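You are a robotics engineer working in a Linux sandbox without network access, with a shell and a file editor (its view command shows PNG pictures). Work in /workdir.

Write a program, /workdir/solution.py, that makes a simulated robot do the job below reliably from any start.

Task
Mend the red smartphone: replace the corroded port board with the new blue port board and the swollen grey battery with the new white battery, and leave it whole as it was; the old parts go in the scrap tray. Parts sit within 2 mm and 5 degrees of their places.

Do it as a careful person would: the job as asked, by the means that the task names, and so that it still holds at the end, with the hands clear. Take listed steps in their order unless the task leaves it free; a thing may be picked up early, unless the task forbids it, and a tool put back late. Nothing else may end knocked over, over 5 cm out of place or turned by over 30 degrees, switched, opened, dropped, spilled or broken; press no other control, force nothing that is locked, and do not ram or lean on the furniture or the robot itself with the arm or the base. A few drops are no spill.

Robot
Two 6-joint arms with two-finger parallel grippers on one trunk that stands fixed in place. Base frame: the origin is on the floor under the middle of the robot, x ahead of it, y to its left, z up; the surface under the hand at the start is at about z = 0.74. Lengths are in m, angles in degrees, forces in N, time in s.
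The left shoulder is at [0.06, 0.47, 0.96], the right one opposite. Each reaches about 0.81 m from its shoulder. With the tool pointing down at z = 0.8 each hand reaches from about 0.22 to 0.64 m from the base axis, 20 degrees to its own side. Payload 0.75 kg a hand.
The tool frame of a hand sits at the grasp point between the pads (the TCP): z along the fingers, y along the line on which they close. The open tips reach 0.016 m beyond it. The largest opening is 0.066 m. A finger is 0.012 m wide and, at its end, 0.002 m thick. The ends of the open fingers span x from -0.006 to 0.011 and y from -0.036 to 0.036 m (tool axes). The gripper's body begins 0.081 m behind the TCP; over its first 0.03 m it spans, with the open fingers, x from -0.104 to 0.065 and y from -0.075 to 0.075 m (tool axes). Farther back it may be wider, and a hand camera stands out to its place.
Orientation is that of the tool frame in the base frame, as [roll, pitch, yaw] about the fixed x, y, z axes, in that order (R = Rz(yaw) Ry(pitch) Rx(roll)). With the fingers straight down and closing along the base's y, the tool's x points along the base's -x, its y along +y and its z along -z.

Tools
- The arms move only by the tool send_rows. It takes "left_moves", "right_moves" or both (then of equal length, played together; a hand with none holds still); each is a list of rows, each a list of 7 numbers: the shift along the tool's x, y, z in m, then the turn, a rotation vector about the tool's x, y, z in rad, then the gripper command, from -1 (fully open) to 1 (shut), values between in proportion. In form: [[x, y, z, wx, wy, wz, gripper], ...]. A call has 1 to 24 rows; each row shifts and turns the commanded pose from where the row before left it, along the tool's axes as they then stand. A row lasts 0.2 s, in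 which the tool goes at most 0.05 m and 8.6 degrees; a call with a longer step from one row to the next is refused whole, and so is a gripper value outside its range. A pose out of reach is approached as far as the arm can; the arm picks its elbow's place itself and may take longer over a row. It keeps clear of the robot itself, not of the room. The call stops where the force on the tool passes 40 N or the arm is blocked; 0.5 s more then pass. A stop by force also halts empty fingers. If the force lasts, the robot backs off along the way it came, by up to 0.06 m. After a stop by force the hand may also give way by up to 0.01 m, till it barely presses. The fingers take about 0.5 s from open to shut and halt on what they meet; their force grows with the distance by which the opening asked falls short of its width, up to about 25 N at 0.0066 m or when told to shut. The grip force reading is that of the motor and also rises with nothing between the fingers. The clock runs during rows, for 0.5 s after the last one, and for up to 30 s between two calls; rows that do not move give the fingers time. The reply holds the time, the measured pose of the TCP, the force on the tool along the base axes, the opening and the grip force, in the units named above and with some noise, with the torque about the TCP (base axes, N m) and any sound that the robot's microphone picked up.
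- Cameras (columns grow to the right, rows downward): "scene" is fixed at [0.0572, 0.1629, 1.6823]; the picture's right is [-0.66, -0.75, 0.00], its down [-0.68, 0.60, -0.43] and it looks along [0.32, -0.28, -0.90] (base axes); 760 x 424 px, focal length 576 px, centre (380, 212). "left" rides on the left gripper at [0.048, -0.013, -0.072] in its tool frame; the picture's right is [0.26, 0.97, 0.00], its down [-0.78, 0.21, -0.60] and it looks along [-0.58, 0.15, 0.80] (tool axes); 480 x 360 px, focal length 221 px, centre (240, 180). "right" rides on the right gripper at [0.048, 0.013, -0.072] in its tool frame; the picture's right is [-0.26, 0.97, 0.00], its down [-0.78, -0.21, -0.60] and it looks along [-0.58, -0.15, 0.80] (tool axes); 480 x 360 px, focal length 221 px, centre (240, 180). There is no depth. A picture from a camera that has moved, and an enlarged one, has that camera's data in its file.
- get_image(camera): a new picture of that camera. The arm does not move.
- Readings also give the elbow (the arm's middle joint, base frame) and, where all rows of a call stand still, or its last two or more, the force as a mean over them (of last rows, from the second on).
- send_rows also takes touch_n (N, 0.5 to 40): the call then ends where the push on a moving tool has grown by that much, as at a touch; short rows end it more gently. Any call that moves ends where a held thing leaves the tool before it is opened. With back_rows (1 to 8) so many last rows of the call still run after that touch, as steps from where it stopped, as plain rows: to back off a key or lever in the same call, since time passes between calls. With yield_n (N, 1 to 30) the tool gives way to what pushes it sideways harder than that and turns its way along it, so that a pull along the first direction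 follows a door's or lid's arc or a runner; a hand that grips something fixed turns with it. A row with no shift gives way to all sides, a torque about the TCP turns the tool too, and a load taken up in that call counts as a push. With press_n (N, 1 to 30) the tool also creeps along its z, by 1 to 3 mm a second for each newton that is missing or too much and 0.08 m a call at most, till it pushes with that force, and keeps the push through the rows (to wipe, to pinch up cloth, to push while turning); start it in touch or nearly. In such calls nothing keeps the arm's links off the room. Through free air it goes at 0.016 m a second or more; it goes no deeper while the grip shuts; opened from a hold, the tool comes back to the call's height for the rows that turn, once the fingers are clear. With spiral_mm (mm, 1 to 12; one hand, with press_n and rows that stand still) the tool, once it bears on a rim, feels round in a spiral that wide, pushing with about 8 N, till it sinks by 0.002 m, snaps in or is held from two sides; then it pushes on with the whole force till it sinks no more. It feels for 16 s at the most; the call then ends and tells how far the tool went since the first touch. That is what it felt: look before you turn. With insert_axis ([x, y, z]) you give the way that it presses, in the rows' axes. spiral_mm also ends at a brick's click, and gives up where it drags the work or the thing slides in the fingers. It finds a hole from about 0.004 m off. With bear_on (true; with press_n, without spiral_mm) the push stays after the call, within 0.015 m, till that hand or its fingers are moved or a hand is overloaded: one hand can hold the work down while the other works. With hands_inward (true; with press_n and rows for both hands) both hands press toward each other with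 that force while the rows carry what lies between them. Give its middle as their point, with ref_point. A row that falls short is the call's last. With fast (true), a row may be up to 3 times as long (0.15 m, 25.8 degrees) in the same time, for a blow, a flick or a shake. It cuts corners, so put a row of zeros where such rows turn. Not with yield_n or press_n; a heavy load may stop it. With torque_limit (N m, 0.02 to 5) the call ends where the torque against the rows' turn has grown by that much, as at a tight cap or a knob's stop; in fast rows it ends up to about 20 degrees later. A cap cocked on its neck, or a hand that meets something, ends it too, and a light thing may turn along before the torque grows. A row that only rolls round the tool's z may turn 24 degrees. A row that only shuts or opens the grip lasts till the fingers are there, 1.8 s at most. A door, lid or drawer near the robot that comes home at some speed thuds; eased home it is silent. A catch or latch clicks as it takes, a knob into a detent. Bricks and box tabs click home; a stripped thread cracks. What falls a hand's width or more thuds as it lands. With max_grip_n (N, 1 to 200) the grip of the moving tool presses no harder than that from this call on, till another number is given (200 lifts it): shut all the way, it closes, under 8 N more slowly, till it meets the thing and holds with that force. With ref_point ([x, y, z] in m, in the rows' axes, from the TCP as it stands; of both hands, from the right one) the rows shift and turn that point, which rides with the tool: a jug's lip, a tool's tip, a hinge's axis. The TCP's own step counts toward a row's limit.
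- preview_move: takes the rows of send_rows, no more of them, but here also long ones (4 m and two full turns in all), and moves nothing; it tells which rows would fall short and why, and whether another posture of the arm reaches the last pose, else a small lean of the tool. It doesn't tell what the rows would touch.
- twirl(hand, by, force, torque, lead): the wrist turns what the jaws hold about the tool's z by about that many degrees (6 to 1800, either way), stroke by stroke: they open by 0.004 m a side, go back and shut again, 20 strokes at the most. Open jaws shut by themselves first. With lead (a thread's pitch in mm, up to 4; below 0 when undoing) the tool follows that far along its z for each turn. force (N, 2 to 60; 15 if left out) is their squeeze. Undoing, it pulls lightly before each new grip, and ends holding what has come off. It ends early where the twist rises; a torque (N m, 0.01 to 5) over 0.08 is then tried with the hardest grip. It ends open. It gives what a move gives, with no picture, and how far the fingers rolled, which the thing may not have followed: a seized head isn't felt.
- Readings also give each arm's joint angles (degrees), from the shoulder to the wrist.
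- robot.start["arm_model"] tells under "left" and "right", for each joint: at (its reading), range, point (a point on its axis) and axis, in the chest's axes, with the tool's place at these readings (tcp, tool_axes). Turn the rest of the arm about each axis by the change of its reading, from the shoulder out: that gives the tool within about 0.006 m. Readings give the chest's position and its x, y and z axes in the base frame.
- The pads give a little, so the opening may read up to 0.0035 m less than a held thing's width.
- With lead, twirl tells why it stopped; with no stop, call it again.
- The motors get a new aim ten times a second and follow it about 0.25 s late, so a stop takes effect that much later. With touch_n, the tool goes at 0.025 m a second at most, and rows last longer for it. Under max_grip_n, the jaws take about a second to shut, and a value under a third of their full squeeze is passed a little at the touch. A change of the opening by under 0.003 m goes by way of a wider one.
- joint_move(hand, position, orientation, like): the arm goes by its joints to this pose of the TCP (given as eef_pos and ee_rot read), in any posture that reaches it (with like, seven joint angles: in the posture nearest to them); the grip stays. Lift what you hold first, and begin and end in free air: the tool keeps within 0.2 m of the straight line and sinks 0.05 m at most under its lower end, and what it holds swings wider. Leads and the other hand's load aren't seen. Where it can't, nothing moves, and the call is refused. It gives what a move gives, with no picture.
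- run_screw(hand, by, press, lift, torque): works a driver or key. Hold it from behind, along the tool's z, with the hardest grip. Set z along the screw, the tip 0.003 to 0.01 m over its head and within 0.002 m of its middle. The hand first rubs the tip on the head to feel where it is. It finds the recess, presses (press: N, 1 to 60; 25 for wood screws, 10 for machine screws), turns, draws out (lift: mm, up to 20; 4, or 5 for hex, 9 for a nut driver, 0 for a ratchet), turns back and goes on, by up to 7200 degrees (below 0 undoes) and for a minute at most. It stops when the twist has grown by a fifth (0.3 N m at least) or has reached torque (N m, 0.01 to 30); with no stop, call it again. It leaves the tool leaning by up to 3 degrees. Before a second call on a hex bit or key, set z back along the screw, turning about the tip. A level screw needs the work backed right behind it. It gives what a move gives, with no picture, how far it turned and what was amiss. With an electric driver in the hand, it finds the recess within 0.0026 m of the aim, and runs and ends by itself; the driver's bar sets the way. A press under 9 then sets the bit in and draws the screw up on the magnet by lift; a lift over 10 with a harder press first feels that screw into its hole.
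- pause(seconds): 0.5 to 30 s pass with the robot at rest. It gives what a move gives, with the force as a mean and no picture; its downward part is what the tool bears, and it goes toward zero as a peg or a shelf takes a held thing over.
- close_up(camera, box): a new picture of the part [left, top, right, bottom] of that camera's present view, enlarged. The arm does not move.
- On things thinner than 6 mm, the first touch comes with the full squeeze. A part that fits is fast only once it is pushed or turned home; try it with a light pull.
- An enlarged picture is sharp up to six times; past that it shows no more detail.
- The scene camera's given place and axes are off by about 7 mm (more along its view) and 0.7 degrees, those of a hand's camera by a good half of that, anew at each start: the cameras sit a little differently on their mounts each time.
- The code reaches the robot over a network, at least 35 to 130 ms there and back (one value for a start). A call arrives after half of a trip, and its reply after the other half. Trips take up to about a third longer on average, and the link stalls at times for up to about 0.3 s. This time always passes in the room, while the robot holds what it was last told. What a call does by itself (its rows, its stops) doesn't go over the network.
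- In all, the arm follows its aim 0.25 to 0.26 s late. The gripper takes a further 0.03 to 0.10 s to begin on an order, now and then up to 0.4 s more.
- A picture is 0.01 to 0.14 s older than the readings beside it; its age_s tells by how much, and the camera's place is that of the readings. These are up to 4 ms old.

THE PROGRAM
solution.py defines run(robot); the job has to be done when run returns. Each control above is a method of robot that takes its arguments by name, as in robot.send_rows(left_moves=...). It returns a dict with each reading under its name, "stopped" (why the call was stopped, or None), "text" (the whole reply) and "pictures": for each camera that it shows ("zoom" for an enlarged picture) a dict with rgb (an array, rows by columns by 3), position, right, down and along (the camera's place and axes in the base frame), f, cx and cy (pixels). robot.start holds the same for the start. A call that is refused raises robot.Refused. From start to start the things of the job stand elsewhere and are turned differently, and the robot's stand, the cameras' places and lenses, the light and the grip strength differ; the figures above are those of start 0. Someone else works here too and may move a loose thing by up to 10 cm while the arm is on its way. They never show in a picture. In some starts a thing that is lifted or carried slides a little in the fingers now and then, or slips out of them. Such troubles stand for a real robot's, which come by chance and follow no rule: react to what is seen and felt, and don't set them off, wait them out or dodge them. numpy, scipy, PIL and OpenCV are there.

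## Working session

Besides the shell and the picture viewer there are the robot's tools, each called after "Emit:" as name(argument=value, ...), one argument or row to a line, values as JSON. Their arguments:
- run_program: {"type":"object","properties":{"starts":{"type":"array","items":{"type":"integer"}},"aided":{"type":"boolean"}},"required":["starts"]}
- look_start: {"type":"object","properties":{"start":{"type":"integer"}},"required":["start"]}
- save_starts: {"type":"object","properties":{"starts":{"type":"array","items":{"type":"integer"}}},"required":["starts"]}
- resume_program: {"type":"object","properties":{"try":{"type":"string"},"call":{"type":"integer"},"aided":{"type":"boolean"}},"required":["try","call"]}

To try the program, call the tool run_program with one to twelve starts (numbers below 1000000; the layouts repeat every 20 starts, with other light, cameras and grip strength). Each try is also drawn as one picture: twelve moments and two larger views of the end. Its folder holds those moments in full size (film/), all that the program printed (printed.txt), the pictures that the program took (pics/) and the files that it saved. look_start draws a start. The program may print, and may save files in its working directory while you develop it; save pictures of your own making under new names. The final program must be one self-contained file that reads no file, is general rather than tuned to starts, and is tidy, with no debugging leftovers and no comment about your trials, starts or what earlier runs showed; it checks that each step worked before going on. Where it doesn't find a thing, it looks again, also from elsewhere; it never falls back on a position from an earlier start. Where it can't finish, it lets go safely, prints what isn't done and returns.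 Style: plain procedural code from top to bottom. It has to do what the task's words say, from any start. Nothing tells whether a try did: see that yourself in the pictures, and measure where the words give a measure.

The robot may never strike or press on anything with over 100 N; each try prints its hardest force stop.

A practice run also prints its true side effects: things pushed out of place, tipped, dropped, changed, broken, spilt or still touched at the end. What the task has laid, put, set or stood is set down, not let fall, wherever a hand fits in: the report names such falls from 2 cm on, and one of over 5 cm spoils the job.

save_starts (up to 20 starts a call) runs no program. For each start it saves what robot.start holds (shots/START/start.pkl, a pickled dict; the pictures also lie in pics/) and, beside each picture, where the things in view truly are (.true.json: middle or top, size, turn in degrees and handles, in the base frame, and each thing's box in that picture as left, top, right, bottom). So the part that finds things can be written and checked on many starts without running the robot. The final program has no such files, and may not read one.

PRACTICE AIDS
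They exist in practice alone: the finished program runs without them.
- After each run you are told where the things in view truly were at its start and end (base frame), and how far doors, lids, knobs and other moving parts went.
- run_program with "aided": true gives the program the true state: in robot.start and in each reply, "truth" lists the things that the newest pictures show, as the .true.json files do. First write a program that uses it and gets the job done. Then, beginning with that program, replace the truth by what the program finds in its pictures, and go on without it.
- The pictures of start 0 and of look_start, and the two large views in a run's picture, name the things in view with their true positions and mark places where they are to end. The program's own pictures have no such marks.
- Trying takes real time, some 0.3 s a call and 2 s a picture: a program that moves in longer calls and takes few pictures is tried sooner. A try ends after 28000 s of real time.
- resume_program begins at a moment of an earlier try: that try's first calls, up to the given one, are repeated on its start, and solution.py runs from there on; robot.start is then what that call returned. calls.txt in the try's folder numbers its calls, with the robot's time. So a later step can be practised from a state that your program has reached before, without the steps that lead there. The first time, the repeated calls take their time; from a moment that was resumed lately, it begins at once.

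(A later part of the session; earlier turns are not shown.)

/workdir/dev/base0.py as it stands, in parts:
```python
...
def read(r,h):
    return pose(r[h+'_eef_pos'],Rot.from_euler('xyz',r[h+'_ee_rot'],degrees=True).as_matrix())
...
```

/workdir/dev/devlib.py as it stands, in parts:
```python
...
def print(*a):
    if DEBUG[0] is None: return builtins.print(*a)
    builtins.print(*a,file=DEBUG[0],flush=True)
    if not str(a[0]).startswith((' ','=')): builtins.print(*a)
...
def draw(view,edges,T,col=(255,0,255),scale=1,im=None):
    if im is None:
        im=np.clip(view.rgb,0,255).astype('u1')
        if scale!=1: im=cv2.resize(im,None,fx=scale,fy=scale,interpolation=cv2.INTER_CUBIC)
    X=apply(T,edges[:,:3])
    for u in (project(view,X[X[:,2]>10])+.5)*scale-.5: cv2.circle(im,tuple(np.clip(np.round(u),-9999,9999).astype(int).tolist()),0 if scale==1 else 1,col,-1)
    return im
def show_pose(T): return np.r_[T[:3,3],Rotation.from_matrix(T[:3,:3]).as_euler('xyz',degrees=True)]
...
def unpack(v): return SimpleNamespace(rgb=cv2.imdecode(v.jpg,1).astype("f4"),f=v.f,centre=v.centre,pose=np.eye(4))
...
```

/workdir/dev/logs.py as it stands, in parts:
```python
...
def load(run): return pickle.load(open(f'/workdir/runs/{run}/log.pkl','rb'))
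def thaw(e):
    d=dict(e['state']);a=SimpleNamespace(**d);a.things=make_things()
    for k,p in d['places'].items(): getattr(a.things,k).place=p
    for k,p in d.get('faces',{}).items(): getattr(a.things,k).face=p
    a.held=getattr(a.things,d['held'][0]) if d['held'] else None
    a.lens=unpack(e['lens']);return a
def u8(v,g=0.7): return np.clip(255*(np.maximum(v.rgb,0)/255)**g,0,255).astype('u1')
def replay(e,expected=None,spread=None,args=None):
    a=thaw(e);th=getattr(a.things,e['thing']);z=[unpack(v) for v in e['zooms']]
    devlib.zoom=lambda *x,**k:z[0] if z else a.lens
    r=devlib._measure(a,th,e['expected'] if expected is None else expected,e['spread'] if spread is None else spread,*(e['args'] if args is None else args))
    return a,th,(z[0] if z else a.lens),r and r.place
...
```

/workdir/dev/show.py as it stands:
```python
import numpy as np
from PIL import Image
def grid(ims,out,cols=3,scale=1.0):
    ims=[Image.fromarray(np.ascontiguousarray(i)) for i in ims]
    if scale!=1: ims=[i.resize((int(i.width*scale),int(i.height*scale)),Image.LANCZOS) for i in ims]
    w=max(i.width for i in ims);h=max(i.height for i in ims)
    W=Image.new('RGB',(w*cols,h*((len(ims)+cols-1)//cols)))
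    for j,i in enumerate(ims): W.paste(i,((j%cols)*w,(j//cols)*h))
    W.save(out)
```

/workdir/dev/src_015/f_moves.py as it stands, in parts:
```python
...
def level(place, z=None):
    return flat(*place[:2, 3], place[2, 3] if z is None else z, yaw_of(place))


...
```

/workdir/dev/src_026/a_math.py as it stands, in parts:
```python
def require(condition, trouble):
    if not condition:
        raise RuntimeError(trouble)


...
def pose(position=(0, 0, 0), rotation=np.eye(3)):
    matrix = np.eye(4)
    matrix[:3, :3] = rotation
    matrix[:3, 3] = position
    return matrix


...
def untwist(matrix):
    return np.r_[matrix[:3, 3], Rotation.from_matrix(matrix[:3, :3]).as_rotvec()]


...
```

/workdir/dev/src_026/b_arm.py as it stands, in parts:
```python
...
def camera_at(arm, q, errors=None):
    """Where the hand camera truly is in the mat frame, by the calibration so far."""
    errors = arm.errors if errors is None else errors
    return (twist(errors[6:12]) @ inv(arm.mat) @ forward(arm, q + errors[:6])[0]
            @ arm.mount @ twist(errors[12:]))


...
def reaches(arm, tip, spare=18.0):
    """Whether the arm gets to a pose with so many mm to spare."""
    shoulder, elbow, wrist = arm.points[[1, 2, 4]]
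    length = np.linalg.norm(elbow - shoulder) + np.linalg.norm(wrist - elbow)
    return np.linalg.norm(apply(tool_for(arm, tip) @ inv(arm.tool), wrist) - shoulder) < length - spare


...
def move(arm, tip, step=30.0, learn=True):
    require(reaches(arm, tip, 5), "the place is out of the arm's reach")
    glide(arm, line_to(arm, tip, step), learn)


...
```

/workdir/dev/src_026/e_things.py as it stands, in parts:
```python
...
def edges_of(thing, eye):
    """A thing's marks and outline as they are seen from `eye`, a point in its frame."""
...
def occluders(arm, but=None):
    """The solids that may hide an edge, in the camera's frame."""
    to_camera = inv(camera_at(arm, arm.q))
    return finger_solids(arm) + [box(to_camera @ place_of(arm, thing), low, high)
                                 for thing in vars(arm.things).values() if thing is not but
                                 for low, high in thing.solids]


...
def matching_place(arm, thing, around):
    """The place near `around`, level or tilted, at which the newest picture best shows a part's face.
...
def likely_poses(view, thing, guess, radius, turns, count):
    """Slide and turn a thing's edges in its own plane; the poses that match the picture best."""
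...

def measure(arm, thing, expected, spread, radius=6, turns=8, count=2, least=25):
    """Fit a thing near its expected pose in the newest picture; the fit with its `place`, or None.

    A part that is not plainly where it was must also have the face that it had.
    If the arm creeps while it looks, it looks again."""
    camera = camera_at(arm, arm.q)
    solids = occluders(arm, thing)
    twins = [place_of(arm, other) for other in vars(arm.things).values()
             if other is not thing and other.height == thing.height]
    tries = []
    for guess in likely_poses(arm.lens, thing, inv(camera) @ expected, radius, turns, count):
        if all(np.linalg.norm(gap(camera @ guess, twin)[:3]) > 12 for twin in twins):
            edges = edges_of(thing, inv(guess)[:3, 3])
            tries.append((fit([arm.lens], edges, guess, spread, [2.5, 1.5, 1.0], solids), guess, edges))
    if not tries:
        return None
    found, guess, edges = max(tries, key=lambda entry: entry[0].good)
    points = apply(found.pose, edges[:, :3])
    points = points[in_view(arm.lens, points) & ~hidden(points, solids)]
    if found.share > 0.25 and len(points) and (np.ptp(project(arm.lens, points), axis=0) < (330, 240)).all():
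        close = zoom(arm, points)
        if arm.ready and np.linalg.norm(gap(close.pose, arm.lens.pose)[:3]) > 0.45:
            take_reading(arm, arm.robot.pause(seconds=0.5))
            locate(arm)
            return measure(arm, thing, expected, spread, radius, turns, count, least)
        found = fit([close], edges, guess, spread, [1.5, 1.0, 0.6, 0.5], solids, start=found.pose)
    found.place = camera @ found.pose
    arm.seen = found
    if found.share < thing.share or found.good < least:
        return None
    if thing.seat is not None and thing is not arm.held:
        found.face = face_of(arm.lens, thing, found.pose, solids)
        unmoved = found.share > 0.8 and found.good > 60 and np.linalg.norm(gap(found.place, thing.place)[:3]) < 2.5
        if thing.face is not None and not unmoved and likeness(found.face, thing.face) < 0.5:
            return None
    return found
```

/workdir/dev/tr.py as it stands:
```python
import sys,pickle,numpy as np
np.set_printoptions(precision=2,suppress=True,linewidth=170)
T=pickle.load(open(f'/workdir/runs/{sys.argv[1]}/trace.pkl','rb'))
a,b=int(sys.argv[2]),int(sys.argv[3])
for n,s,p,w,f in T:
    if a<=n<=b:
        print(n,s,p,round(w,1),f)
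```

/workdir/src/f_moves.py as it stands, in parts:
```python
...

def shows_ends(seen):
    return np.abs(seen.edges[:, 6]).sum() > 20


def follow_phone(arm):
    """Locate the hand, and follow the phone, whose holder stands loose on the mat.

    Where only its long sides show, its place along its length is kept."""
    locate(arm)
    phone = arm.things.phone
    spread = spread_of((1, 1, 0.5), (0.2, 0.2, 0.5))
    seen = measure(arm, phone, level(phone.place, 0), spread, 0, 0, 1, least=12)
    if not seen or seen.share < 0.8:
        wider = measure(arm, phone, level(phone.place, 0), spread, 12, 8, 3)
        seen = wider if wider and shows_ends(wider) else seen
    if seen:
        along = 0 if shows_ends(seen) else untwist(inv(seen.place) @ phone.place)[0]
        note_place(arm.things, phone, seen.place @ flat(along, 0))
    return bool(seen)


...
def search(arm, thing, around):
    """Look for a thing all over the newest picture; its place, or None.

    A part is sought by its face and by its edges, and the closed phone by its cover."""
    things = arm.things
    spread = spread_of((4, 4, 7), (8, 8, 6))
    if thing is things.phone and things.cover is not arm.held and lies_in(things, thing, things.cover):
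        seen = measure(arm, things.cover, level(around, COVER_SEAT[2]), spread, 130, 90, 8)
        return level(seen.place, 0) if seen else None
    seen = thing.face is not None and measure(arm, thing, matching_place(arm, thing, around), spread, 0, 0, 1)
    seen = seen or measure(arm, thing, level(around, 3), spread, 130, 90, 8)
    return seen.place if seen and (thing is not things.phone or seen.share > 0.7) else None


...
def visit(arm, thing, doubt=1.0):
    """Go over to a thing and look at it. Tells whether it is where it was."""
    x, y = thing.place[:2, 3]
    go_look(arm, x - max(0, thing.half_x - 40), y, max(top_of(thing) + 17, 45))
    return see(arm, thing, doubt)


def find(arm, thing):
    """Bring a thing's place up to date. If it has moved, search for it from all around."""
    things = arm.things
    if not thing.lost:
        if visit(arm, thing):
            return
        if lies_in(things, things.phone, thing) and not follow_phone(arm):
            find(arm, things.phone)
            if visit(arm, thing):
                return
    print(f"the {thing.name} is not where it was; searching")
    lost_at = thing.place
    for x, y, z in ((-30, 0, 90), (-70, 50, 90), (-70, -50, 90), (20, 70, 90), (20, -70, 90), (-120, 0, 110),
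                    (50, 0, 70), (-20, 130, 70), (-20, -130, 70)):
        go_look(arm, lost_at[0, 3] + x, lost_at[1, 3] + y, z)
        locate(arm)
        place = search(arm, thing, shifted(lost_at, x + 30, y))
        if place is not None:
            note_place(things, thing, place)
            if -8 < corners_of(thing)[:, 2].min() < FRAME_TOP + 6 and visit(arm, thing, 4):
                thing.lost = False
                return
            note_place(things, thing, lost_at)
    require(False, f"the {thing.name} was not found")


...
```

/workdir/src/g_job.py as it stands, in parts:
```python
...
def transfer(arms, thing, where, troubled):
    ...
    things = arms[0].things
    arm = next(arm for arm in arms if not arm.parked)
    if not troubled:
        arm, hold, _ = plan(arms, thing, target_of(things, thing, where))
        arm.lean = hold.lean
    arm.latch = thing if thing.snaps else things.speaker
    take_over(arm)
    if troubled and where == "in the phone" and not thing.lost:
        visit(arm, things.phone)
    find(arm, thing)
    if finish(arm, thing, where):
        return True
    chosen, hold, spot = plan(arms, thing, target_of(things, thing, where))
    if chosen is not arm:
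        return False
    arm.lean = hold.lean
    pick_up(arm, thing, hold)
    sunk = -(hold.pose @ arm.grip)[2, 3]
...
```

```bash
cd /workdir; cat src/c_vision.py; cd dev; python3 logs.py 027_start81:22,26 027_start90:17,23; python3 tr.py 027_start81 38 56
```

```text
# ---------------------------------------------------------------- pictures and edges

def camera_pose(picture):
    axes = np.c_[picture["right"], picture["down"], picture["along"]]
    return pose(np.array(picture["position"]) * 1000, Rotation.from_matrix(axes).as_matrix())


def as_view(picture):
    return SimpleNamespace(rgb=np.asarray(picture["rgb"], np.float32), f=picture["f"],
                           centre=np.array([picture["cx"], picture["cy"]]) - 0.5, pose=camera_pose(picture))


def take_picture(arm):
    reply = arm.robot.get_image(camera=arm.side)
    listen(arm, reply)
    arm.lens = as_view(reply["pictures"][arm.side])
    return arm.lens


def zoom(arm, points, margin=8):
    """An enlarged picture that holds these points, given in the camera's frame."""
    size = np.array(arm.lens.rgb.shape[1::-1])
    pixels = np.clip(project(arm.lens, points), 0, size)
    low, high = pixels.min(0) - margin, pixels.max(0) + margin
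    extent = np.array([4, 3]) * int(np.clip(np.ceil(max((high - low) / [4, 3])), 20, size[0] // 4))
    corner = np.clip(np.round((low + high - extent) / 2), 0, size - extent).astype(int)
    box = [int(v) for v in (*corner, *(corner + extent))]
    reply = arm.robot.close_up(camera=arm.side, box=box)
    listen(arm, reply)
    return as_view(reply["pictures"]["zoom"])


def project(view, points):
    return points[..., :2] / np.maximum(points[..., 2:], 1e-3) * view.f + view.centre


def rays(view, pixels):
    slopes = (np.asarray(pixels, float) - view.centre) / view.f
    return np.concatenate([slopes, np.ones(slopes.shape[:-1] + (1,))], -1)


def edge(start, end, inward, tint, spacing=2.0):
    """Samples of a straight edge: rows of point, tangent, inward direction and tint.

    The tint weighs red, green and blue so that the sum rises toward the inside."""
    start, end = np.array(start, float), np.array(end, float)
    length = np.linalg.norm(end - start)
    count = max(1, round(length / spacing))
    points = start + (np.arange(count)[:, None] + 0.5) / count * (end - start)
    return np.c_[points, np.tile(np.r_[(end - start) / length, inward, tint], (count, 1))]


def rectangle(x, y, z, half_x, half_y, tint, corner=1.0, spacing=2.0, sides="FNLR"):
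    """The far, near, left and right edges of a level rectangle, short of its corners."""
    a, b = half_x - corner, half_y - corner
    ends = {"F": ((half_x, -b), (half_x, b), (-1, 0, 0)), "N": ((-half_x, -b), (-half_x, b), (1, 0, 0)),
            "L": ((-a, half_y), (a, half_y), (0, -1, 0)), "R": ((-a, -half_y), (a, -half_y), (0, 1, 0))}
    return np.vstack([edge((x + p[0], y + p[1], z), (x + q[0], y + q[1], z), inward, tint, spacing)
                      for p, q, inward in (ends[side] for side in sides)])


def circle(x, y, z, radius, tint, count=16):
    angles = np.arange(count) * 2 * np.pi / count
    out = np.c_[np.cos(angles), np.sin(angles), np.zeros(count)]
    return np.c_[out * radius + (x, y, z), np.cross((0, 0, 1), out), -out, np.tile(tint, (count, 1))]


def placed(matrix, edges):
    rotation = matrix[:3, :3].T
    return np.c_[apply(matrix, edges[:, :3]), edges[:, 3:6] @ rotation, edges[:, 6:9] @ rotation, edges[:, 9:]]


def box(matrix, low, high):
    """A solid as rows of planes (normal, offset), inside where normal . point <= offset."""
    return moved_solid(matrix, np.c_[np.vstack([np.eye(3), -np.eye(3)]), np.r_[high, -np.array(low)]])


def moved_solid(matrix, planes):
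    normals = planes[:, :3] @ matrix[:3, :3].T
    return np.c_[normals, planes[:, 3] + normals @ matrix[:3, 3]]


def finger_solids(arm, margin=0.8):
    """Both fingers in the camera's frame."""
    half = arm.width / 2
    return [moved_solid(arm.tip, np.array([
        [0, 0, 1, margin], [0, 0, -1, 62], [0, -s, 0, margin - half],
        [0, s, FINGER_SLOPE, half + FINGER_END + margin],
        [1, 0, FINGER_TAPER, FINGER_HALF + margin], [-1, 0, FINGER_TAPER, FINGER_HALF + margin]]))
        for s in (-1, 1)]


def hidden(points, solids):
    """Which points the solids hide; all in the camera's frame."""
    result = np.zeros(len(points), bool)
    for planes in solids:
        along = points @ planes[:, :3].T
        share = planes[:, 3] / np.where(np.abs(along) < 1e-9, 1e-9, along)
        enter = np.where(along < 0, share, 0).max(1)
        leave = np.where(along >= 0, share, np.inf).min(1)
        result |= (enter < leave) & (enter < 1)
    return result


def in_view(view, points, border=4):
    pixels = project(view, points)
    size = np.array(view.rgb.shape[1::-1])
    return (points[:, 2] > 20) & (pixels > border).all(1) & (pixels < size - border).all(1)


def is_mat(rgb):
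    red, green, blue = rgb[..., 0], rgb[..., 1], rgb[..., 2]
    return (blue > 1.2 * red) & (green > 1.08 * red) & (green > 0.62 * blue) & (blue > 30)


def find_edges(view, edges, reach):
    """Search up to `reach` mm across each edge sample (camera frame).

    Returns which samples were found, and for each the normal of the plane
    through the camera and the edge as seen."""
    pixels = project(view, edges[:, :3])
    along = project(view, edges[:, :3] + 0.05 * edges[:, 3:6]) - pixels
    along /= np.linalg.norm(along, axis=1, keepdims=True) + 1e-12
    across = np.c_[along[:, 1], -along[:, 0]]
    inward = project(view, edges[:, :3] + 0.05 * edges[:, 6:9]) - pixels
    across *= np.where((inward * across).sum(1, keepdims=True) < 0, -1, 1)
    scale = view.f / edges[:, 2]
    limit = np.clip(reach * scale, 1.5, 60)
    gap_px = int(max(2, round(np.median(scale))))
    half = int(limit.max()) + 2 * gap_px + 4
    steps = np.arange(-half, half + 1)
    grid = (pixels[:, None, None] + across[:, None, None] * steps[None, :, None, None]
            + along[:, None, None] * np.arange(-2, 3)[None, None, :, None])
    grid = grid.reshape(len(edges), -1, 2).astype(np.float32)
    profile = cv2.remap(view.rgb, grid[..., 0], grid[..., 1], cv2.INTER_LINEAR, borderMode=cv2.BORDER_REPLICATE)
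    profile = profile.reshape(len(edges), len(steps), 5, 3).mean(2)

    level = gaussian_filter1d(profile.max(2), 3.0, axis=1) + 15
    response = 2.5 * gaussian_filter1d((profile * edges[:, None, 9:]).sum(2), 1.0, axis=1, order=1) / level
    lines = ~edges[:, 9:].any(1)
    if lines.any():
        smooth = gaussian_filter1d(profile[lines], max(0.6, gap_px / 4), axis=1)
        light = smooth @ np.array([0.6, 0.4, 0])
        one, other = np.roll(light, gap_px, 1), np.roll(light, -gap_px, 1)
        rise = light - (one + other) / 2
        plain = (is_mat(np.roll(smooth, gap_px + 1, 1)) & is_mat(np.roll(smooth, -gap_px - 1, 1))
                 & (np.abs(one - other) < 1.2 * rise))
        plain |= np.roll(plain, 1, 1) | np.roll(plain, -1, 1)
        response[lines] = np.where(plain, 3 * rise / (one + other + 20), 0)

    peak = np.zeros(response.shape, bool)
    peak[:, 1:-1] = (response[:, 1:-1] >= response[:, :-2]) & (response[:, 1:-1] > response[:, 2:])
    offset = steps / limit[:, None]
    score = np.where(peak & (np.abs(offset) <= 1) & (response > 0.055), response * np.exp(-offset ** 2), 0)
    best = np.clip(score.argmax(1), 1, len(steps) - 2)
    a, b, c = (response[np.arange(len(edges)), best + k] for k in (-1, 0, 1))
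    seen = pixels + across * (steps[best] + 0.5 * (a - c) / np.minimum(a - 2 * b + c, -1e-9))[:, None]
    normals = np.cross(rays(view, seen), rays(view, seen + along))
    return score.max(1) > 0, normals / np.linalg.norm(normals, axis=1, keepdims=True)


def fit(views, edges, guess, spread, reaches, solids=(), start=None):
    """Fit a rigid model's pose (model to camera) to its edges in pictures from one place.

    `spread` is the covariance of the guess, as a twist in the model's frame."""
    firmness = inv(spread)
    matrix = guess if start is None else start
    for reach in reaches:
        model = placed(matrix, edges)
        clear = ~hidden(model[:, :3], solids)
        index, normals, sigma, tried = [], [], [], 0
        for view in views:
            chosen = np.flatnonzero(clear & in_view(view, model[:, :3]))
            if len(chosen):
                found, planes = find_edges(view, model[chosen], reach)
                index.append(chosen[found])
                normals.append(planes[found])
                sigma.append(np.hypot(0.2 * model[chosen[found], 2] / view.f, 0.05))
                tried += len(chosen)
        if sum(map(len, index)) < 6:
            return SimpleNamespace(pose=matrix, good=0, share=0.0)
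        index, normals, sigma = np.concatenate(index), np.vstack(normals), np.concatenate(sigma)
        points = edges[index, :3]
        loose = np.hypot(sigma, reach / 8) if reach > reaches[-1] else sigma
        for _ in range(4):
            miss = (apply(matrix, points) * normals).sum(1)
            local = normals @ matrix[:3, :3]
            jacobian = np.c_[local, np.cross(points, local)]
            weight = 0.25 / loose ** 2 / (1 + (miss / loose / 2) ** 2) ** 1.5
            information = jacobian.T @ (jacobian * weight[:, None])
            pull = jacobian.T @ (weight * miss) + firmness @ untwist(inv(guess) @ matrix)
            matrix = matrix @ twist(-np.linalg.solve(information + firmness, pull))
    good = np.abs((apply(matrix, points) * normals).sum(1)) < 3 * sigma
    return SimpleNamespace(pose=matrix, good=int(good.sum()), share=good.sum() / tried,
                           information=information, edges=edges[index[good]])


def spread_of(shift, angle):
    """Covariance of a twist from deviations in mm and degrees, one value or three each."""
    return np.diag(np.r_[np.ones(3) * shift, np.radians(np.ones(3) * angle)] ** 2)
41 right [   2.5    -0.32   42.07  179.     -1.65 -179.55] 66.1 [-6.9 -7.8  1.1]
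42 right [   1.56   -0.47   41.24  179.28   -2.16 -179.5 ] 66.1 [-13.7 -16.3   0.3]
43 right [   1.39   -0.66   41.06  179.77   -2.48 -179.46] 66.1 [-12.9 -14.4   1.8]
44 right [   1.2    -0.69   40.65 -179.93   -2.8  -179.41] 66.1 [-13.4 -16.5   0.6]
45 right [   1.45    0.06   40.85 -179.83   -2.9  -179.36] 66.1 [-13.8 -17.2   0.9]
46 right [   2.39    0.6    40.26 -179.92   -2.69 -179.36] 66.1 [11.7 12.6 -0.1]
47 right [   0.96   -1.55   38.09 -179.44   -3.02 -179.43] 66.1 [-5.9 -7.  -1. ]
48 right [   0.5    -0.37   38.34 -179.75   -3.1  -179.44] 66.1 [-2.4 -2.4 -1.3]
49 right [   1.78    0.49   43.25 -179.93   -2.79 -179.38] 66.1 [-1.8 -2.9 -0.2]
50 right [   1.94    0.45   41.85 -179.83   -2.9  -179.4 ] 66.1 [-7.7 -8.7  1. ]
51 right [   2.23    0.94   42.45 -179.82   -2.9  -179.32] 66.1 [-5.6 -6.2  2.2]
52 right [   0.68   -0.91   37.38 -179.35   -3.22 -179.37] 66.1 [7.1 7.9 0.9]
53 right [   1.98   -1.28   37.72 -179.33   -2.92 -179.36] 66.1 [12.8 14.8 -1.8]
54 right [   1.26   -0.     42.96 -179.44   -3.21 -179.36] 66.1 [-4.9 -4.9 -0.6]
55 right [   0.29   -0.03   27.99 -178.98   -4.25 -179.28] 66.1 [-5.5 -5.6  1.8]
56 right [   0.27    0.37   28.18 -178.78   -4.55 -179.27] 59.0 [-2.3 -2.   1.6]
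```

View /workdir/pics/a.png

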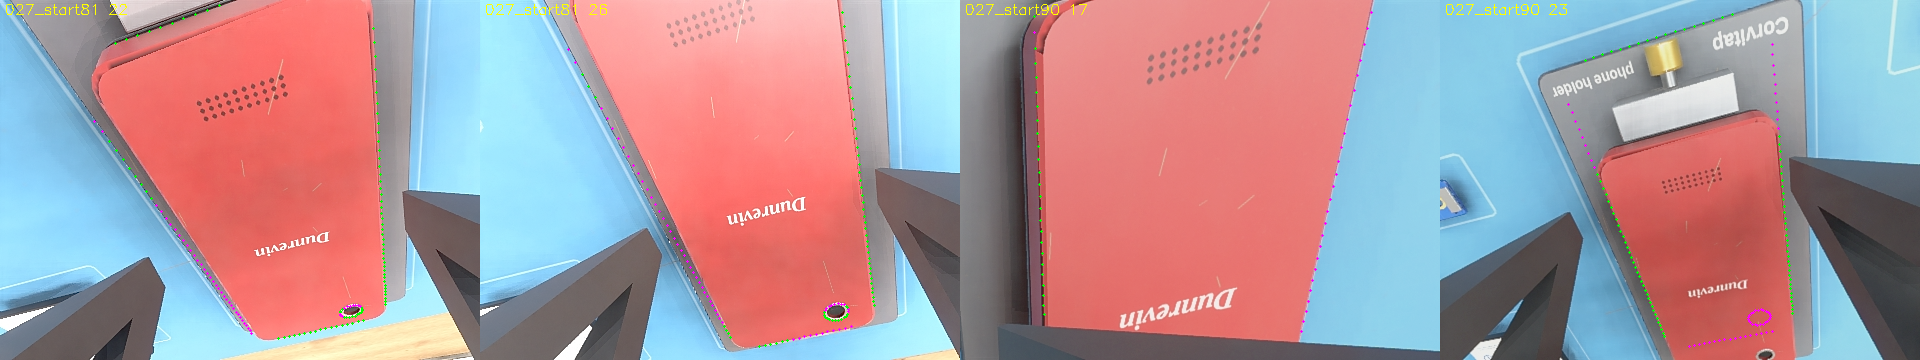

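```bash
cd /workdir; python3 - <<'E'
p='src/c_vision.py';s=open(p).read()
s=s.replace("index, normals, sigma, tried = [], [], [], 0","index, normals, sigma, tried = [], [], [], []")
s=s.replace("                tried += len(chosen)\n","                tried += list(chosen)\n")
s=s.replace('''    return SimpleNamespace(pose=matrix, good=int(good.sum()), share=good.sum() / tried,
                           information=information, edges=edges[index[good]])''','''    return SimpleNamespace(pose=matrix, good=int(good.sum()), share=good.sum() / len(tried),
                           information=information, edges=edges[index[good]], tried=edges[tried])''')
open(p,'w').write(s)
E
cat > dev/ends.py <<'E'
from logs import *
import glob,os
out=[]
for run in sys.argv[2:]:
    L=load(run)
    for i,e in enumerate(L):
        if e['kind']!='measure' or not e['ok']: continue
        if i+1<len(L) and L[i+1]['kind']=='measure' and L[i+1]['n']==e['n'] and L[i+1]['thing']==e['thing'] and L[i+1]['good']==e['good']: continue
        try: a,th,v,r=replay(e)
        except Exception as x: continue
        S=a.seen
        if not hasattr(S,'edges'): continue
        g=(S.edges[:,6:8]**2).sum(0);t=(S.tried[:,6:8]**2).sum(0)
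        out.append((run,i,e['thing'],bool(e['state']['held']==[e['thing']]),S.share,S.good,*g,*t,*show_pose(S.place)))
pickle.dump(out,open(sys.argv[1],'wb'))
E
cd dev; R=($(cd ../runs; ls -d 025_*)); (python3 ends.py /tmp/e1.pkl ${R[@]:0:6} & python3 ends.py /tmp/e2.pkl ${R[@]:6:6}; wait); python3 - <<'E'
import pickle,numpy as np
o=pickle.load(open('/tmp/e1.pkl','rb'))+pickle.load(open('/tmp/e2.pkl','rb'))
for k in sorted({(r[2],r[3]) for r in o}):
    v=[r for r in o if (r[2],r[3])==k];A=np.array([r[4:10] for r in v],float)
    sx=A[:,2]/np.maximum(A[:,4],1e-6);sy=A[:,3]/np.maximum(A[:,5],1e-6)
    print(k,len(v),'share',np.sort(A[:,0])[:4].round(2),'ends n',np.sort(A[:,2])[:5].round(),'ends share',np.sort(sx)[:5].round(2),'sides n',np.sort(A[:,3])[:3].round(),'sides share',np.sort(sy)[:4].round(2))
E
```

```text
('cover', False) 96 share [0.66 0.79 0.82 0.87] ends n [ 9. 24. 24. 25. 25.] ends share [0.24 0.63 0.72 0.78 0.83] sides n [33. 46. 48.] sides share [0.79 0.84 0.92 0.92]
('cover', True) 80 share [0.7  0.74 0.75 0.76] ends n [23. 23. 23. 24. 24.] ends share [0.77 0.8  0.8  0.81 0.82] sides n [55. 57. 59.] sides share [0.67 0.7  0.72 0.74]
('new_battery', False) 42 share [0.89 0.89 0.89 0.89] ends n [44. 44. 44. 44. 45.] ends share [0.88 0.88 0.88 0.88 0.9 ] sides n [54. 56. 58.] sides share [0.84 0.88 0.91 0.91]
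('new_battery', True) 55 share [0.87 0.87 0.87 0.87] ends n [44. 44. 44. 44. 44.] ends share [0.88 0.88 0.88 0.88 0.88] sides n [35. 35. 35.] sides share [0.74 0.74 0.74 0.74]
('new_board', False) 36 share [0.76 0.76 0.79 0.79] ends n [51. 56. 56. 56. 61.] ends share [0.69 0.72 0.77 0.77 0.78] sides n [49. 49. 49.] sides share [0.79 0.79 0.79 0.79]
('new_board', True) 52 share [0.76 0.76 0.77 0.77] ends n [47. 50. 54. 56. 56.] ends share [0.68 0.69 0.69 0.69 0.71] sides n [36. 36. 36.] sides share [0.89 0.9  0.91 0.92]
('old_battery', False) 48 share [0.6  0.81 0.81 0.83] ends n [42. 43. 44. 44. 44.] ends share [0.84 0.86 0.88 0.88 0.88] sides n [26. 43. 46.] sides share [0.41 0.72 0.75 0.77]
('old_battery', True) 32 share [0.5  0.52 0.84 0.84] ends n [29. 44. 44. 45. 45.] ends share [0.58 0.88 0.88 0.9  0.9 ] sides n [ 6. 26. 34.] sides share [0.12 0.47 0.69 0.69]
('old_board', False) 52 share [0.59 0.6  0.6  0.62] ends n [48. 50. 50. 51. 51.] ends share [0.54 0.56 0.56 0.57 0.6 ] sides n [38. 39. 40.] sides share [0.62 0.63 0.65 0.66]
('old_board', True) 34 share [0.66 0.68 0.72 0.73] ends n [48. 48. 50. 51. 57.] ends share [0.54 0.57 0.64 0.67 0.67] sides n [33. 33. 34.] sides share [0.61 0.66 0.82 0.84]
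('phone', False) 377 share [0.84 0.85 0.87 0.87] ends n [0. 0. 0. 0. 0.] ends share [0. 0. 0. 0. 0.] sides n [21. 21. 21.] sides share [0.81 0.81 0.85 0.85]
('speaker', False) 86 share [1. 1. 1. 1.] ends n [58. 58. 58. 58. 58.] ends share [1. 1. 1. 1. 1.] sides n [26. 26. 26.] sides share [1. 1. 1. 1.]
('speaker', True) 72 share [1. 1. 1. 1.] ends n [58. 58. 58. 58. 58.] ends share [1. 1. 1. 1. 1.] sides n [26. 26. 26.] sides share [1. 1. 1. 1.]
('tray', False) 24 share [0.96 0.96 0.98 0.99] ends n [11. 23. 56. 59. 61.] ends share [0.92 0.99 1.   1.   1.  ] sides n [31. 33. 33.] sides share [0.89 0.89 1.   1.  ]
```

```bash
cd /workdir/dev; python3 - <<'E'
import pickle,numpy as np
o=pickle.load(open('/tmp/e1.pkl','rb'))+pickle.load(open('/tmp/e2.pkl','rb'))
for r in o:
    if r[2]!='phone' and (r[6]/max(r[8],1e-6)<0.65 and 'board' not in r[2] or r[4]<0.65 and 'board' not in r[2] or r[6]<20): print(r[:4],np.round(r[4:],2))
ph=[r for r in o if r[2]=='phone']
A=np.array([r[4:10] for r in ph],float)
print(np.round(sorted([(a[4],a[2],a[0]) for a in A if a[4]>0 and a[2]/a[4]<0.7]),1))
E
python3 - <<'E'
import sys;sys.path.insert(0,'/workdir/dev')
from logs import *
L=load('027_start81')
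for i in (17,19,21,22,25,26):
    e=L[i];print(i,e['thing'],show_pose(e['expected']),show_pose(e['pose']),e['share'],{k:show_pose(v)[:3].round(1).tolist() for k,v in e['state']['places'].items() if k in('cover','phone','old_battery')})
E
```

```text
('025_start64', 0, 'cover', False) [  0.66  85.     9.    76.    38.    90.   -12.91  -9.01  21.88   0.14
  -1.63   5.22]
('025_start72', 35, 'tray', False) [ 9.8000e-01  5.8000e+01  1.1000e+01  4.7000e+01  1.2000e+01  4.7000e+01
  3.4500e+01  2.1598e+02 -4.6000e-01 -6.1000e-01  6.0000e-02  1.0000e-01]
('025_start87', 31, 'old_battery', True) [  0.5   50.    44.     6.    50.    50.   -11.06  -3.07  35.75   0.07
   0.36  -0.08]
('025_start87', 36, 'old_battery', True) [ 5.2000e-01  5.5000e+01  2.9000e+01  2.6000e+01  5.0000e+01  5.5000e+01
  5.1060e+01  2.2124e+02  1.0000e+01  1.0000e-01  4.0300e+00 -1.8000e-01]
('025_start87', 38, 'old_battery', False) [ 6.0000e-01  6.8000e+01  4.2000e+01  2.6000e+01  5.0000e+01  6.4000e+01
  5.3130e+01  2.1316e+02  4.8500e+00 -1.0000e-02  1.3000e-01 -1.6000e-01]
('025_start89', 0, 'cover', False) [  0.82  84.    29.    55.    46.    56.    -3.2  -51.59  22.63   2.05
   3.29   2.11]
[[ 2.   0.   1. ]
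 [64.  44.   0.9]]
17 cover [-12.29  75.    23.3    0.     0.     4.94] [-0.45 -0.06 22.88 -0.11 -0.02  0.06] 1.0 {'phone': [-12.3, 75.0, 0.0], 'cover': [-12.3, 75.0, 23.3], 'old_battery': [-17.2, 74.6, 24.6]}
19 phone [-0.45 -0.06  0.    0.    0.    0.06] [-0.67  0.24 -0.09 -0.25  0.11  0.03] 0.9797297297297297 {'phone': [-0.5, -0.1, 0.0], 'cover': [-0.5, -0.1, 23.3], 'old_battery': [-5.4, -0.1, 24.6]}
21 phone [-0.45  0.24  0.    0.    0.    0.03] [ 0.3   0.12 -0.02 -0.04  0.02 -0.01] 1.0 {'phone': [-0.5, 0.2, -0.1], 'cover': [-0.4, 0.3, 23.2], 'old_battery': [-5.3, 0.3, 24.5]}
22 cover [-0.45  0.14 23.28 -0.04  0.02 -0.01] [-1.91 -0.5  26.57  0.08  2.1   0.29] 0.6715328467153284 {'phone': [-0.5, 0.1, -0.0], 'cover': [-0.4, 0.1, 23.3], 'old_battery': [-5.3, 0.1, 24.6]}
25 phone [-0.45  0.12  0.    0.    0.   -0.01] [ 0.14  0.25 -0.04  0.05  0.3   0.03] 1.0 {'phone': [-0.5, 0.1, -0.0], 'cover': [-1.9, -0.5, 26.6], 'old_battery': [-5.3, 0.1, 24.6]}
26 cover [-1.78 -0.43 26.56  0.18  2.38  0.35] [ 0.92 -0.34 26.44 -1.02  4.23  0.71] 0.5365853658536586 {'phone': [-0.5, 0.2, -0.0], 'cover': [-1.8, -0.4, 26.6], 'old_battery': [-5.2, 0.2, 24.6]}
```

```bash
cd /workdir/dev; python3 - <<'E'
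from logs import *
L=load('027_start81')
e=L[22];a=thaw(e);th=a.things.cover
cam=camera_at(a,a.q);sol=occluders(a,th)
for g in likely_poses(a.lens,th,inv(cam)@e['expected'],6,8,4)+[inv(cam)@e['expected']]:
    E=edges_of(th,inv(g)[:3,3]);f=fit([a.lens],E,g,e['spread'],[2.5,1.5,1.0],sol)
    print(show_pose(cam@g),'->',show_pose(cam@f.pose),f.good,round(f.share,2))
    z=unpack(e['zooms'][0]);f2=fit([z],E,g,e['spread'],[1.5,1,.6,.5],sol,start=f.pose)
    print('      zoom',show_pose(cam@f2.pose),f2.good,round(f2.share,2))
ims=[cv2.resize(u8(z,1),None,fx=2,fy=2),draw(z,E,inv(cam)@e['expected'],(0,255,0),2)]
grid(ims,'/workdir/pics/a.png',2)
E
```

```text
[ 1.05 -1.36 23.28 -0.04  0.02  2.49] -> [-1.8  -0.39 26.44  0.3   2.05  0.37] 96 0.71
      zoom [-1.91 -0.5  26.57  0.08  2.1   0.29] 92 0.67
[-6.45  0.14 23.29 -0.04  0.02  2.49] -> [-6.14  0.25 23.31 -0.28  0.12 -0.09] 89 0.71
      zoom [-6.87  0.21 23.24 -0.1   0.31 -0.1 ] 87 0.7
[ 1.06  6.14 23.28 -0.05  0.01 -7.53] -> [ 0.11  4.97 24.45 -2.78  0.94 -5.77] 44 0.34
      zoom [ 0.66  5.09 23.02 -3.24 -0.23 -6.08] 41 0.32
[ 1.06  6.14 23.28 -0.04  0.02  7.5 ] -> [-1.07  5.15 24.55  2.95  0.41  6.37] 23 0.17
      zoom [-1.09  4.84 24.61  3.1   0.41  5.83] 21 0.15
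[-0.45  0.14 23.28 -0.04  0.02 -0.01] -> [-0.19  0.24 23.44  0.25 -0.06 -0.09] 129 0.95
      zoom [-0.2   0.19 23.39  0.26 -0.1  -0.1 ] 132 0.97
```

View /workdir/pics/a.png

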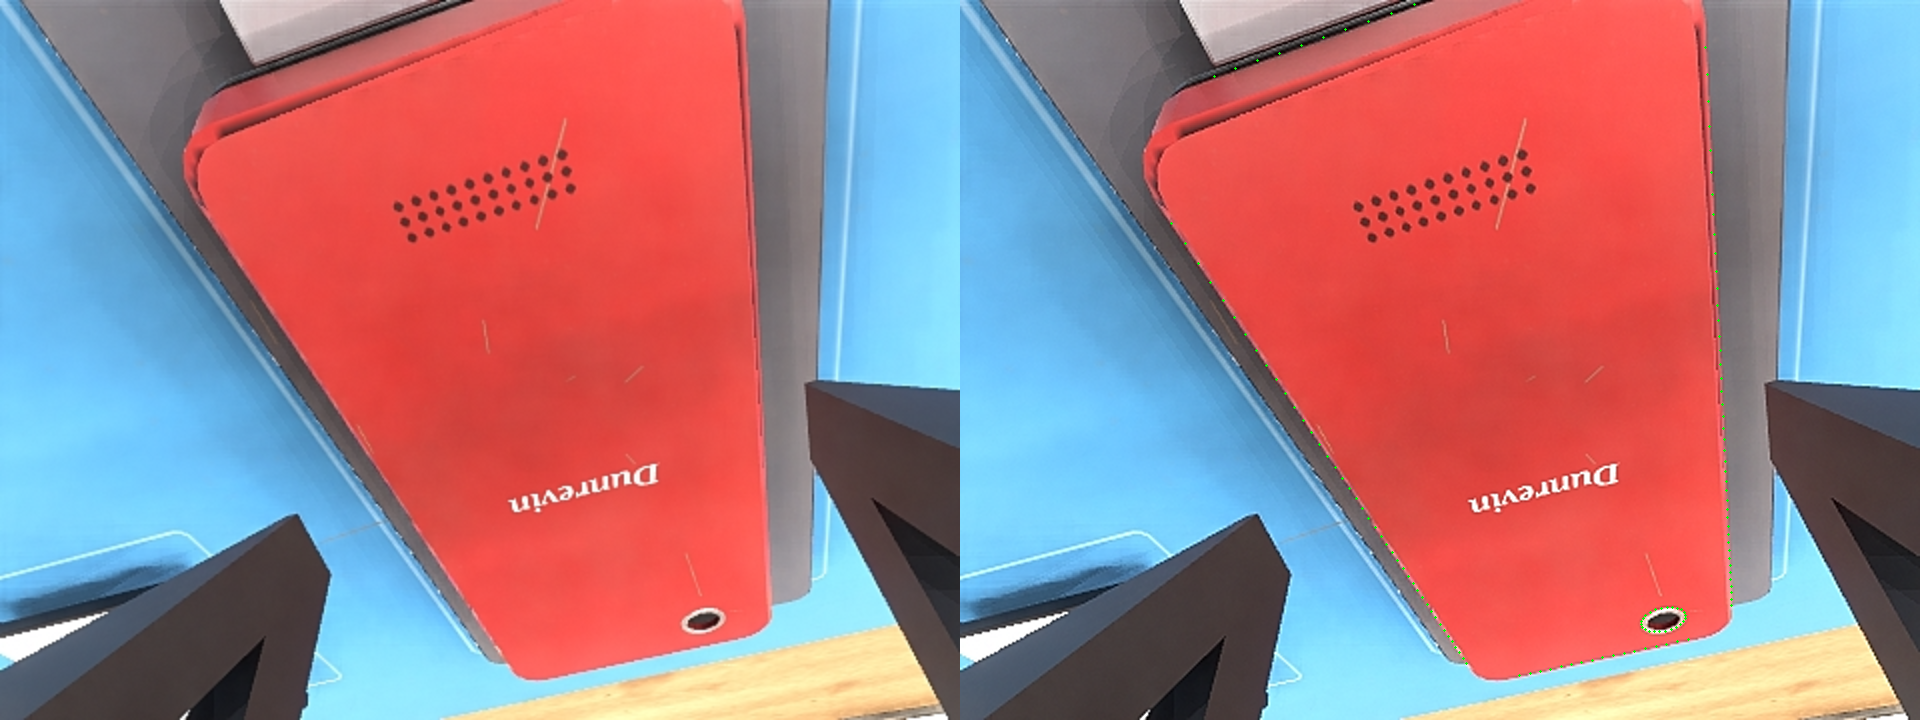

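```bash
cd /workdir; python3 - <<'E'
def sub(p,a,b):
    s=open(p).read();assert s.count(a)==1,(p,a,s.count(a));open(p,'w').write(s.replace(a,b))
p='src/e_things.py'
sub(p,'''def measure(arm, thing, expected, spread, radius=6, turns=8, count=2, least=25):
    """Fit a thing near its expected pose in the newest picture; the fit with its `place`, or None.

    A part that is not plainly where it was must also have the face that it had.
    If the arm creeps while it looks, it looks again."""
''','''def ends_and_sides(edges):
    """How many of a thing's edge samples run across its length, and how many along it."""
    return (edges[:, 6:8] ** 2).sum(0)


def measure(arm, thing, expected, spread, radius=6, turns=8, count=2, least=(8, 15)):
    """Fit a thing near its expected pose in the newest picture; the fit with its `place`, or None.

    Both its ends and its sides must match, with at `least` so many samples.
    A part that is not plainly where it was must also have the face that it had.
    If the arm creeps while it looks, it looks again."""
''')
sub(p,'''    for guess in likely_poses(arm.lens, thing, inv(camera) @ expected, radius, turns, count):
''','''    for guess in [inv(camera) @ expected] + likely_poses(arm.lens, thing, inv(camera) @ expected, radius, turns, count):
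''')
sub(p,'''    if found.share < thing.share or found.good < least:
        return None
''','''    if found.share < thing.share:
        return None
    if (ends_and_sides(found.edges) < np.maximum(least, 0.4 * ends_and_sides(found.tried) - 4)).any():
        return None
''')
p='src/f_moves.py'
sub(p,'''def shows_ends(seen):
    return np.abs(seen.edges[:, 6]).sum() > 20


''','')
sub(p,'''    seen = measure(arm, phone, level(phone.place, 0), spread, 0, 0, 1, least=12)
    if not seen or seen.share < 0.8:
        wider = measure(arm, phone, level(phone.place, 0), spread, 12, 8, 3)
        seen = wider if wider and shows_ends(wider) else seen
    if seen:
        along = 0 if shows_ends(seen) else untwist(inv(seen.place) @ phone.place)[0]
''','''    seen = measure(arm, phone, level(phone.place, 0), spread, 0, 0, 0, least=(0, 12))
    if not seen or seen.share < 0.8:
        seen = measure(arm, phone, level(phone.place, 0), spread, 12, 8, 3, least=(20, 12)) or seen
    if seen:
        along = 0 if ends_and_sides(seen.edges)[0] > 20 else untwist(inv(seen.place) @ phone.place)[0]
''')
sub(p,"matching_place(arm, thing, around), spread, 0, 0, 1)","matching_place(arm, thing, around), spread, 0, 0, 0)")
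sub(p,"    return seen.place if seen and (thing is not things.phone or seen.share > 0.7) else None\n","    return seen.place if seen else None\n")
sub('src/b_arm.py','''    require(reaches(arm, tip, 5), "the place is out of the arm's reach")
''','''    """Go straight to a pose. The short moves into and out of touch go as far as the arm gets."""
    require(reaches(arm, tip, 5) or not learn, "the place is out of the arm's reach")
''')
sub('src/g_job.py','''        visit(arm, things.phone)
''','''        find(arm, things.phone)
''')
E
cat > dev/ends.py <<'E'
from logs import *
for run in sys.argv[1:]:
    L=load(run);n=0
    for i,e in enumerate(L):
        if e['kind']!='measure': continue
        if i+1<len(L) and L[i+1]['kind']=='measure' and L[i+1]['n']==e['n'] and L[i+1]['thing']==e['thing'] and L[i+1]['good']==e['good']: continue
        args=e['args'];th=e['thing']
        if args[:3]==(0,0,1): args=(0,0,0)+(((0,12),) if th=='phone' else ())
        elif th=='phone' and args[:3]==(12,8,3): args=(12,8,3,(20,12))
        else: args=args[:3]
        try: a,t,v,r=replay(e,args=args)
        except AttributeError as x: continue
        n+=1;S=getattr(a,'seen',None)
        if (r is not None)!=e['ok'] or (r is not None and np.linalg.norm(gap(r,e['pose'])[:3])>0.7):
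            print(run,i,th,e['state']['held'],'was',e['ok'],e['good'],round(e['share'],2),show_pose(e['pose']),'now',r is not None,S and (S.good,round(S.share,2),show_pose(S.place)))
    print(run,n)
E
cd dev; R=($(cd ../runs; ls -d 025_*)); (python3 ends.py ${R[@]:0:6} >/tmp/o1 & python3 ends.py ${R[@]:6:6} >/tmp/o2; wait); cat /tmp/o1 /tmp/o2
```

```text
025_start63 13 phone [] was True 91 0.99 [ 0.5   0.17 -0.17  0.02  0.25  0.04] now True (88, np.float64(0.96), array([-0.04,  1.33,  1.29, -0.02,  0.08, -0.05]))
025_start63 91
025_start64 0 cover [] was True 85 0.66 [-12.91  -9.01  21.88   0.14  -1.63   5.22] now False (85, np.float64(0.66), array([-12.91,  -9.01,  21.88,   0.14,  -1.63,   5.22]))
025_start64 106 speaker [] was True 84 1.0 [-70.67 110.35   7.2   -0.09   0.33   0.18] now True (84, np.float64(1.0), array([-70.32, 110.82,   7.85,   0.01,   0.24,   0.18]))
025_start64 95
025_start65 64 tray ['old_board'] was True 114 1.0 [ 35.13 215.08   0.05  -0.02   0.05   0.26] now True (114, np.float64(1.0), array([ 35.63, 214.57,   0.45,  -0.03,   0.05,   0.26]))
025_start65 124 new_battery [] was True 106 0.93 [  53.52 -127.41    6.33    0.24    0.04    0.31] now True (106, np.float64(0.93), array([  54.32, -127.39,    5.89,    0.25,    0.01,    0.3 ]))
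025_start65 87
025_start66 19 cover ['cover'] was True 108 1.0 [  -2.89 -236.7     5.73   -0.23    0.55   -0.16] now True (108, np.float64(1.0), array([  -0.82, -235.82,    6.8 ,    0.05,    0.06,   -0.16]))
025_start66 173 phone ['cover'] was True 71 1.0 [-0.11  0.    0.06 -0.01  0.18  0.24] now True (71, np.float64(1.0), array([ 0.42, -0.22,  0.9 , -0.03,  0.18,  0.24]))
025_start66 93
025_start68 14 cover [] was True 125 0.99 [ 0.94  0.85 23.27 -0.12  0.17 -0.09] now True (125, np.float64(0.99), array([ 1.73,  0.78, 23.35, -0.1 ,  0.15, -0.2 ]))
025_start68 19 cover ['cover'] was True 78 0.7 [   1.   -234.78   10.78    0.5     3.42    0.68] now True (111, np.float64(1.0), array([   0.13, -234.17,    7.9 ,    0.34,   -0.34,   -0.11]))
025_start68 87
025_start70 101
025_start72 30 phone [] was True 136 1.0 [-0.12 -0.16  0.04 -0.16  0.03  0.04] now True (136, np.float64(1.0), array([ 0.11, -0.68,  1.12, -0.15,  0.03,  0.02]))
025_start72 83
025_start79 90
025_start81 83
025_start87 31 old_battery ['old_battery'] was True 50 0.5 [-11.06  -3.07  35.75   0.07   0.36  -0.08] now False (50, np.float64(0.5), array([-11.06,  -3.07,  35.75,   0.07,   0.36,  -0.08]))
025_start87 36 old_battery ['old_battery'] was True 55 0.52 [ 51.06 221.24  10.     0.1    4.03  -0.18] now False (53, np.float64(0.53), array([ 48.29, 215.94,  11.98,   0.26,   9.46,  -0.07]))
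025_start87 38 old_battery [] was True 68 0.6 [ 53.13 213.16   4.85  -0.01   0.13  -0.16] now True (108, np.float64(0.95), array([ 56.14, 212.68,   1.81,  -0.16,  -0.22,  -0.19]))
025_start87 148 cover ['cover'] was True 86 0.75 [ 0.71  0.19 26.09  0.63  2.02  0.33] now True (104, np.float64(0.95), array([-0.67,  0.57, 24.31,  0.76, -0.64, -0.21]))
025_start87 151 cover ['cover'] was True 103 0.91 [ 0.06  0.4  24.8   0.81  0.83 -0.02] now True (102, np.float64(0.94), array([-0.72,  0.57, 24.02,  0.77, -0.44, -0.29]))
025_start87 154 cover ['cover'] was True 87 0.76 [ 0.72  0.13 25.85  0.78  2.28  0.25] now True (104, np.float64(0.95), array([-0.55,  0.54, 23.96,  0.79, -0.4 , -0.3 ]))
025_start87 157 cover ['cover'] was True 106 0.94 [ 0.12  0.34 24.81  0.89  0.91 -0.  ] now True (101, np.float64(0.89), array([ 1.21,  0.35, 24.6 ,  0.62,  1.26,  0.02]))
025_start87 160 cover ['cover'] was True 84 0.74 [ 0.76  0.09 25.85  0.8   2.33  0.28] now True (105, np.float64(0.96), array([-0.54,  0.51, 23.95,  0.81, -0.37, -0.27]))
025_start87 91
025_start89 44 old_battery ['old_battery'] was True 87 0.88 [ 11.58 100.47  10.87   0.47   0.06   0.23] now True (87, np.float64(0.88), array([ 11.28, 100.86,   9.35,   0.57,   0.17,   0.25]))
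025_start89 93
025_start90 19 cover ['cover'] was True 108 1.0 [   0.92 -234.95    5.01   -0.03   -0.06    0.32] now True (108, np.float64(1.0), array([   1.78, -234.62,    6.02,    0.02,   -0.38,    0.33]))
025_start90 107 new_board ['new_board'] was True 101 0.91 [-46.68   0.88  25.19  -0.07  -1.05   0.05] now True (121, np.float64(0.93), array([-46.45,   0.98,  29.28,  -0.2 ,  -2.12,  -0.15]))
025_start90 93
```

```bash
cd /workdir; grep -n -B8 -A8 " m107 " runs/025_start90/debug.txt; grep -n -B8 -A10 " m31 " runs/025_start87/debug.txt; sed -i 's/def replay(e,expected=None,spread=None,args=None):/def replay(e,expected=None,spread=None,args=None):\n    if args is None and len(e["args"])>3 and not isinstance(e["args"][3],tuple): args=e["args"][:3]/' dev/logs.py; cd dev; python3 logs.py 025_start87:31,31r,36 025_start90:107
```

```text
93-   m96 c248 new port board HELD True 108 0.83 [ -55.17 -124.89   21.34    0.21   -0.44   -0.14] 
94-  picked c248 [-0.14  0.11 -1.11] 50.7
95-   m99 c253 phone  True 236 0.99 [ 0.09  0.33  0.03 -0.05  0.24 -0.02] 
96-   m101 c255 phone  True 235 0.99 [ 0.13  0.33  0.02 -0.02  0.2  -0.03] 
97-   m102 c256 new port board HELD True 115 0.88 [-47.42   0.34  35.06   0.11  -0.92   0.11] 
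98-  w c256 [-0.27 -0.04 10.27  0.13 -1.11  0.14]
99-   m104 c262 phone  True 238 1.0 [ 0.2   0.31 -0.   -0.1   0.19 -0.04] 
100-   m106 c266 new port board HELD True 101 0.91 [-46.68   0.88  25.19  -0.07  -1.05   0.05] 
101:   m107 c266 new port board HELD True 101 0.91 [-46.68   0.88  25.19  -0.07  -1.05   0.05] 
102-  w c266 [ 0.44  0.49  0.43  0.04 -1.24  0.09]
103-  bear c267 -3
104-   m109 c268 phone  True 234 1.0 [ 0.21  0.31 -0.01 -0.13  0.23 -0.05] 
105-   m110 c269 new port board HELD True 101 0.91 [-46.64   0.89  25.11  -0.27  -1.18  -0.08] 
106-  w c269 [ 0.45  0.48  0.33 -0.13 -1.41 -0.03]
107-  bear c270 -1.5
108-   m112 c273 phone  True 262 1.0 [ 0.21  0.34 -0.01 -0.08  0.23 -0.06] 
109-   m113 c274 new port board  True 101 0.76 [-46.72   0.8   24.98  -0.05  -2.31  -0.05] like 0.93
22-   l20 c57 left True 306 0.91 jump [12.9  -7.33 -6.8 ] tip [-59.88  23.06 163.64]
23-   l21 c59 left True 211 0.98 jump [ 2.07 -0.45 -0.67] tip [-88.99 119.08 128.27]
24-   l22 c61 left True 99 0.98 jump [-1.5   1.23  0.27] tip [-31.45 152.11 109.95]
25-   m25 c69 phone  True 153 0.99 [ 0.34  0.33 -0.12 -0.17  0.   -0.1 ] 
26-   m26 c70 swollen battery  True 110 0.96 [-5.6   0.4  25.64  0.02  0.58 -0.06] 
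27-  hold c70 left lean 12 open 61 way (0, 0.0) True [0.   0.   0.75]
28-   m28 c74 phone  True 131 0.98 [ 0.29  0.27 -0.08 -0.15  0.1  -0.02] 
29-   m29 c75 swollen battery  True 108 0.95 [-5.53  0.38 25.46  0.18  0.58  0.08] like 0.93
30:   m31 c91 swollen battery HELD True 50 0.5 [-11.06  -3.07  35.75   0.07   0.36  -0.08] 
31-  picked c91 [5.07 4.29 0.14] 48.9
32-   l32 c94 left False 20 1.0 jump [0. 0. 0.] tip [ 22.25 214.92  39.04]
33-   m33 c95 scrap tray  True 98 1.0 [ 34.81 215.47  -0.61  -0.13   0.54  -0.08] 
34-   l34 c98 left False 11 1.0 jump [0. 0. 0.] tip [ 54.1  220.93  41.1 ]
35-   l35 c100 left False 15 1.0 jump [0. 0. 0.] tip [ 53.3  220.08  10.84]
36-   m36 c101 swollen battery HELD True 55 0.52 [ 51.06 221.24  10.     0.1    4.03  -0.18] 
37-  bear c119 -1.5
38-   l37 c122 left False 18 1.0 jump [0. 0. 0.] tip [ 55.17 212.02  26.64]
39-   m38 c123 swollen battery  True 68 0.6 [ 53.13 213.16   4.85  -0.01   0.13  -0.16] like 0.75
40-=> c123 True [ 4.31 -2.29  1.25 -0.01  0.13 -0.08]
```

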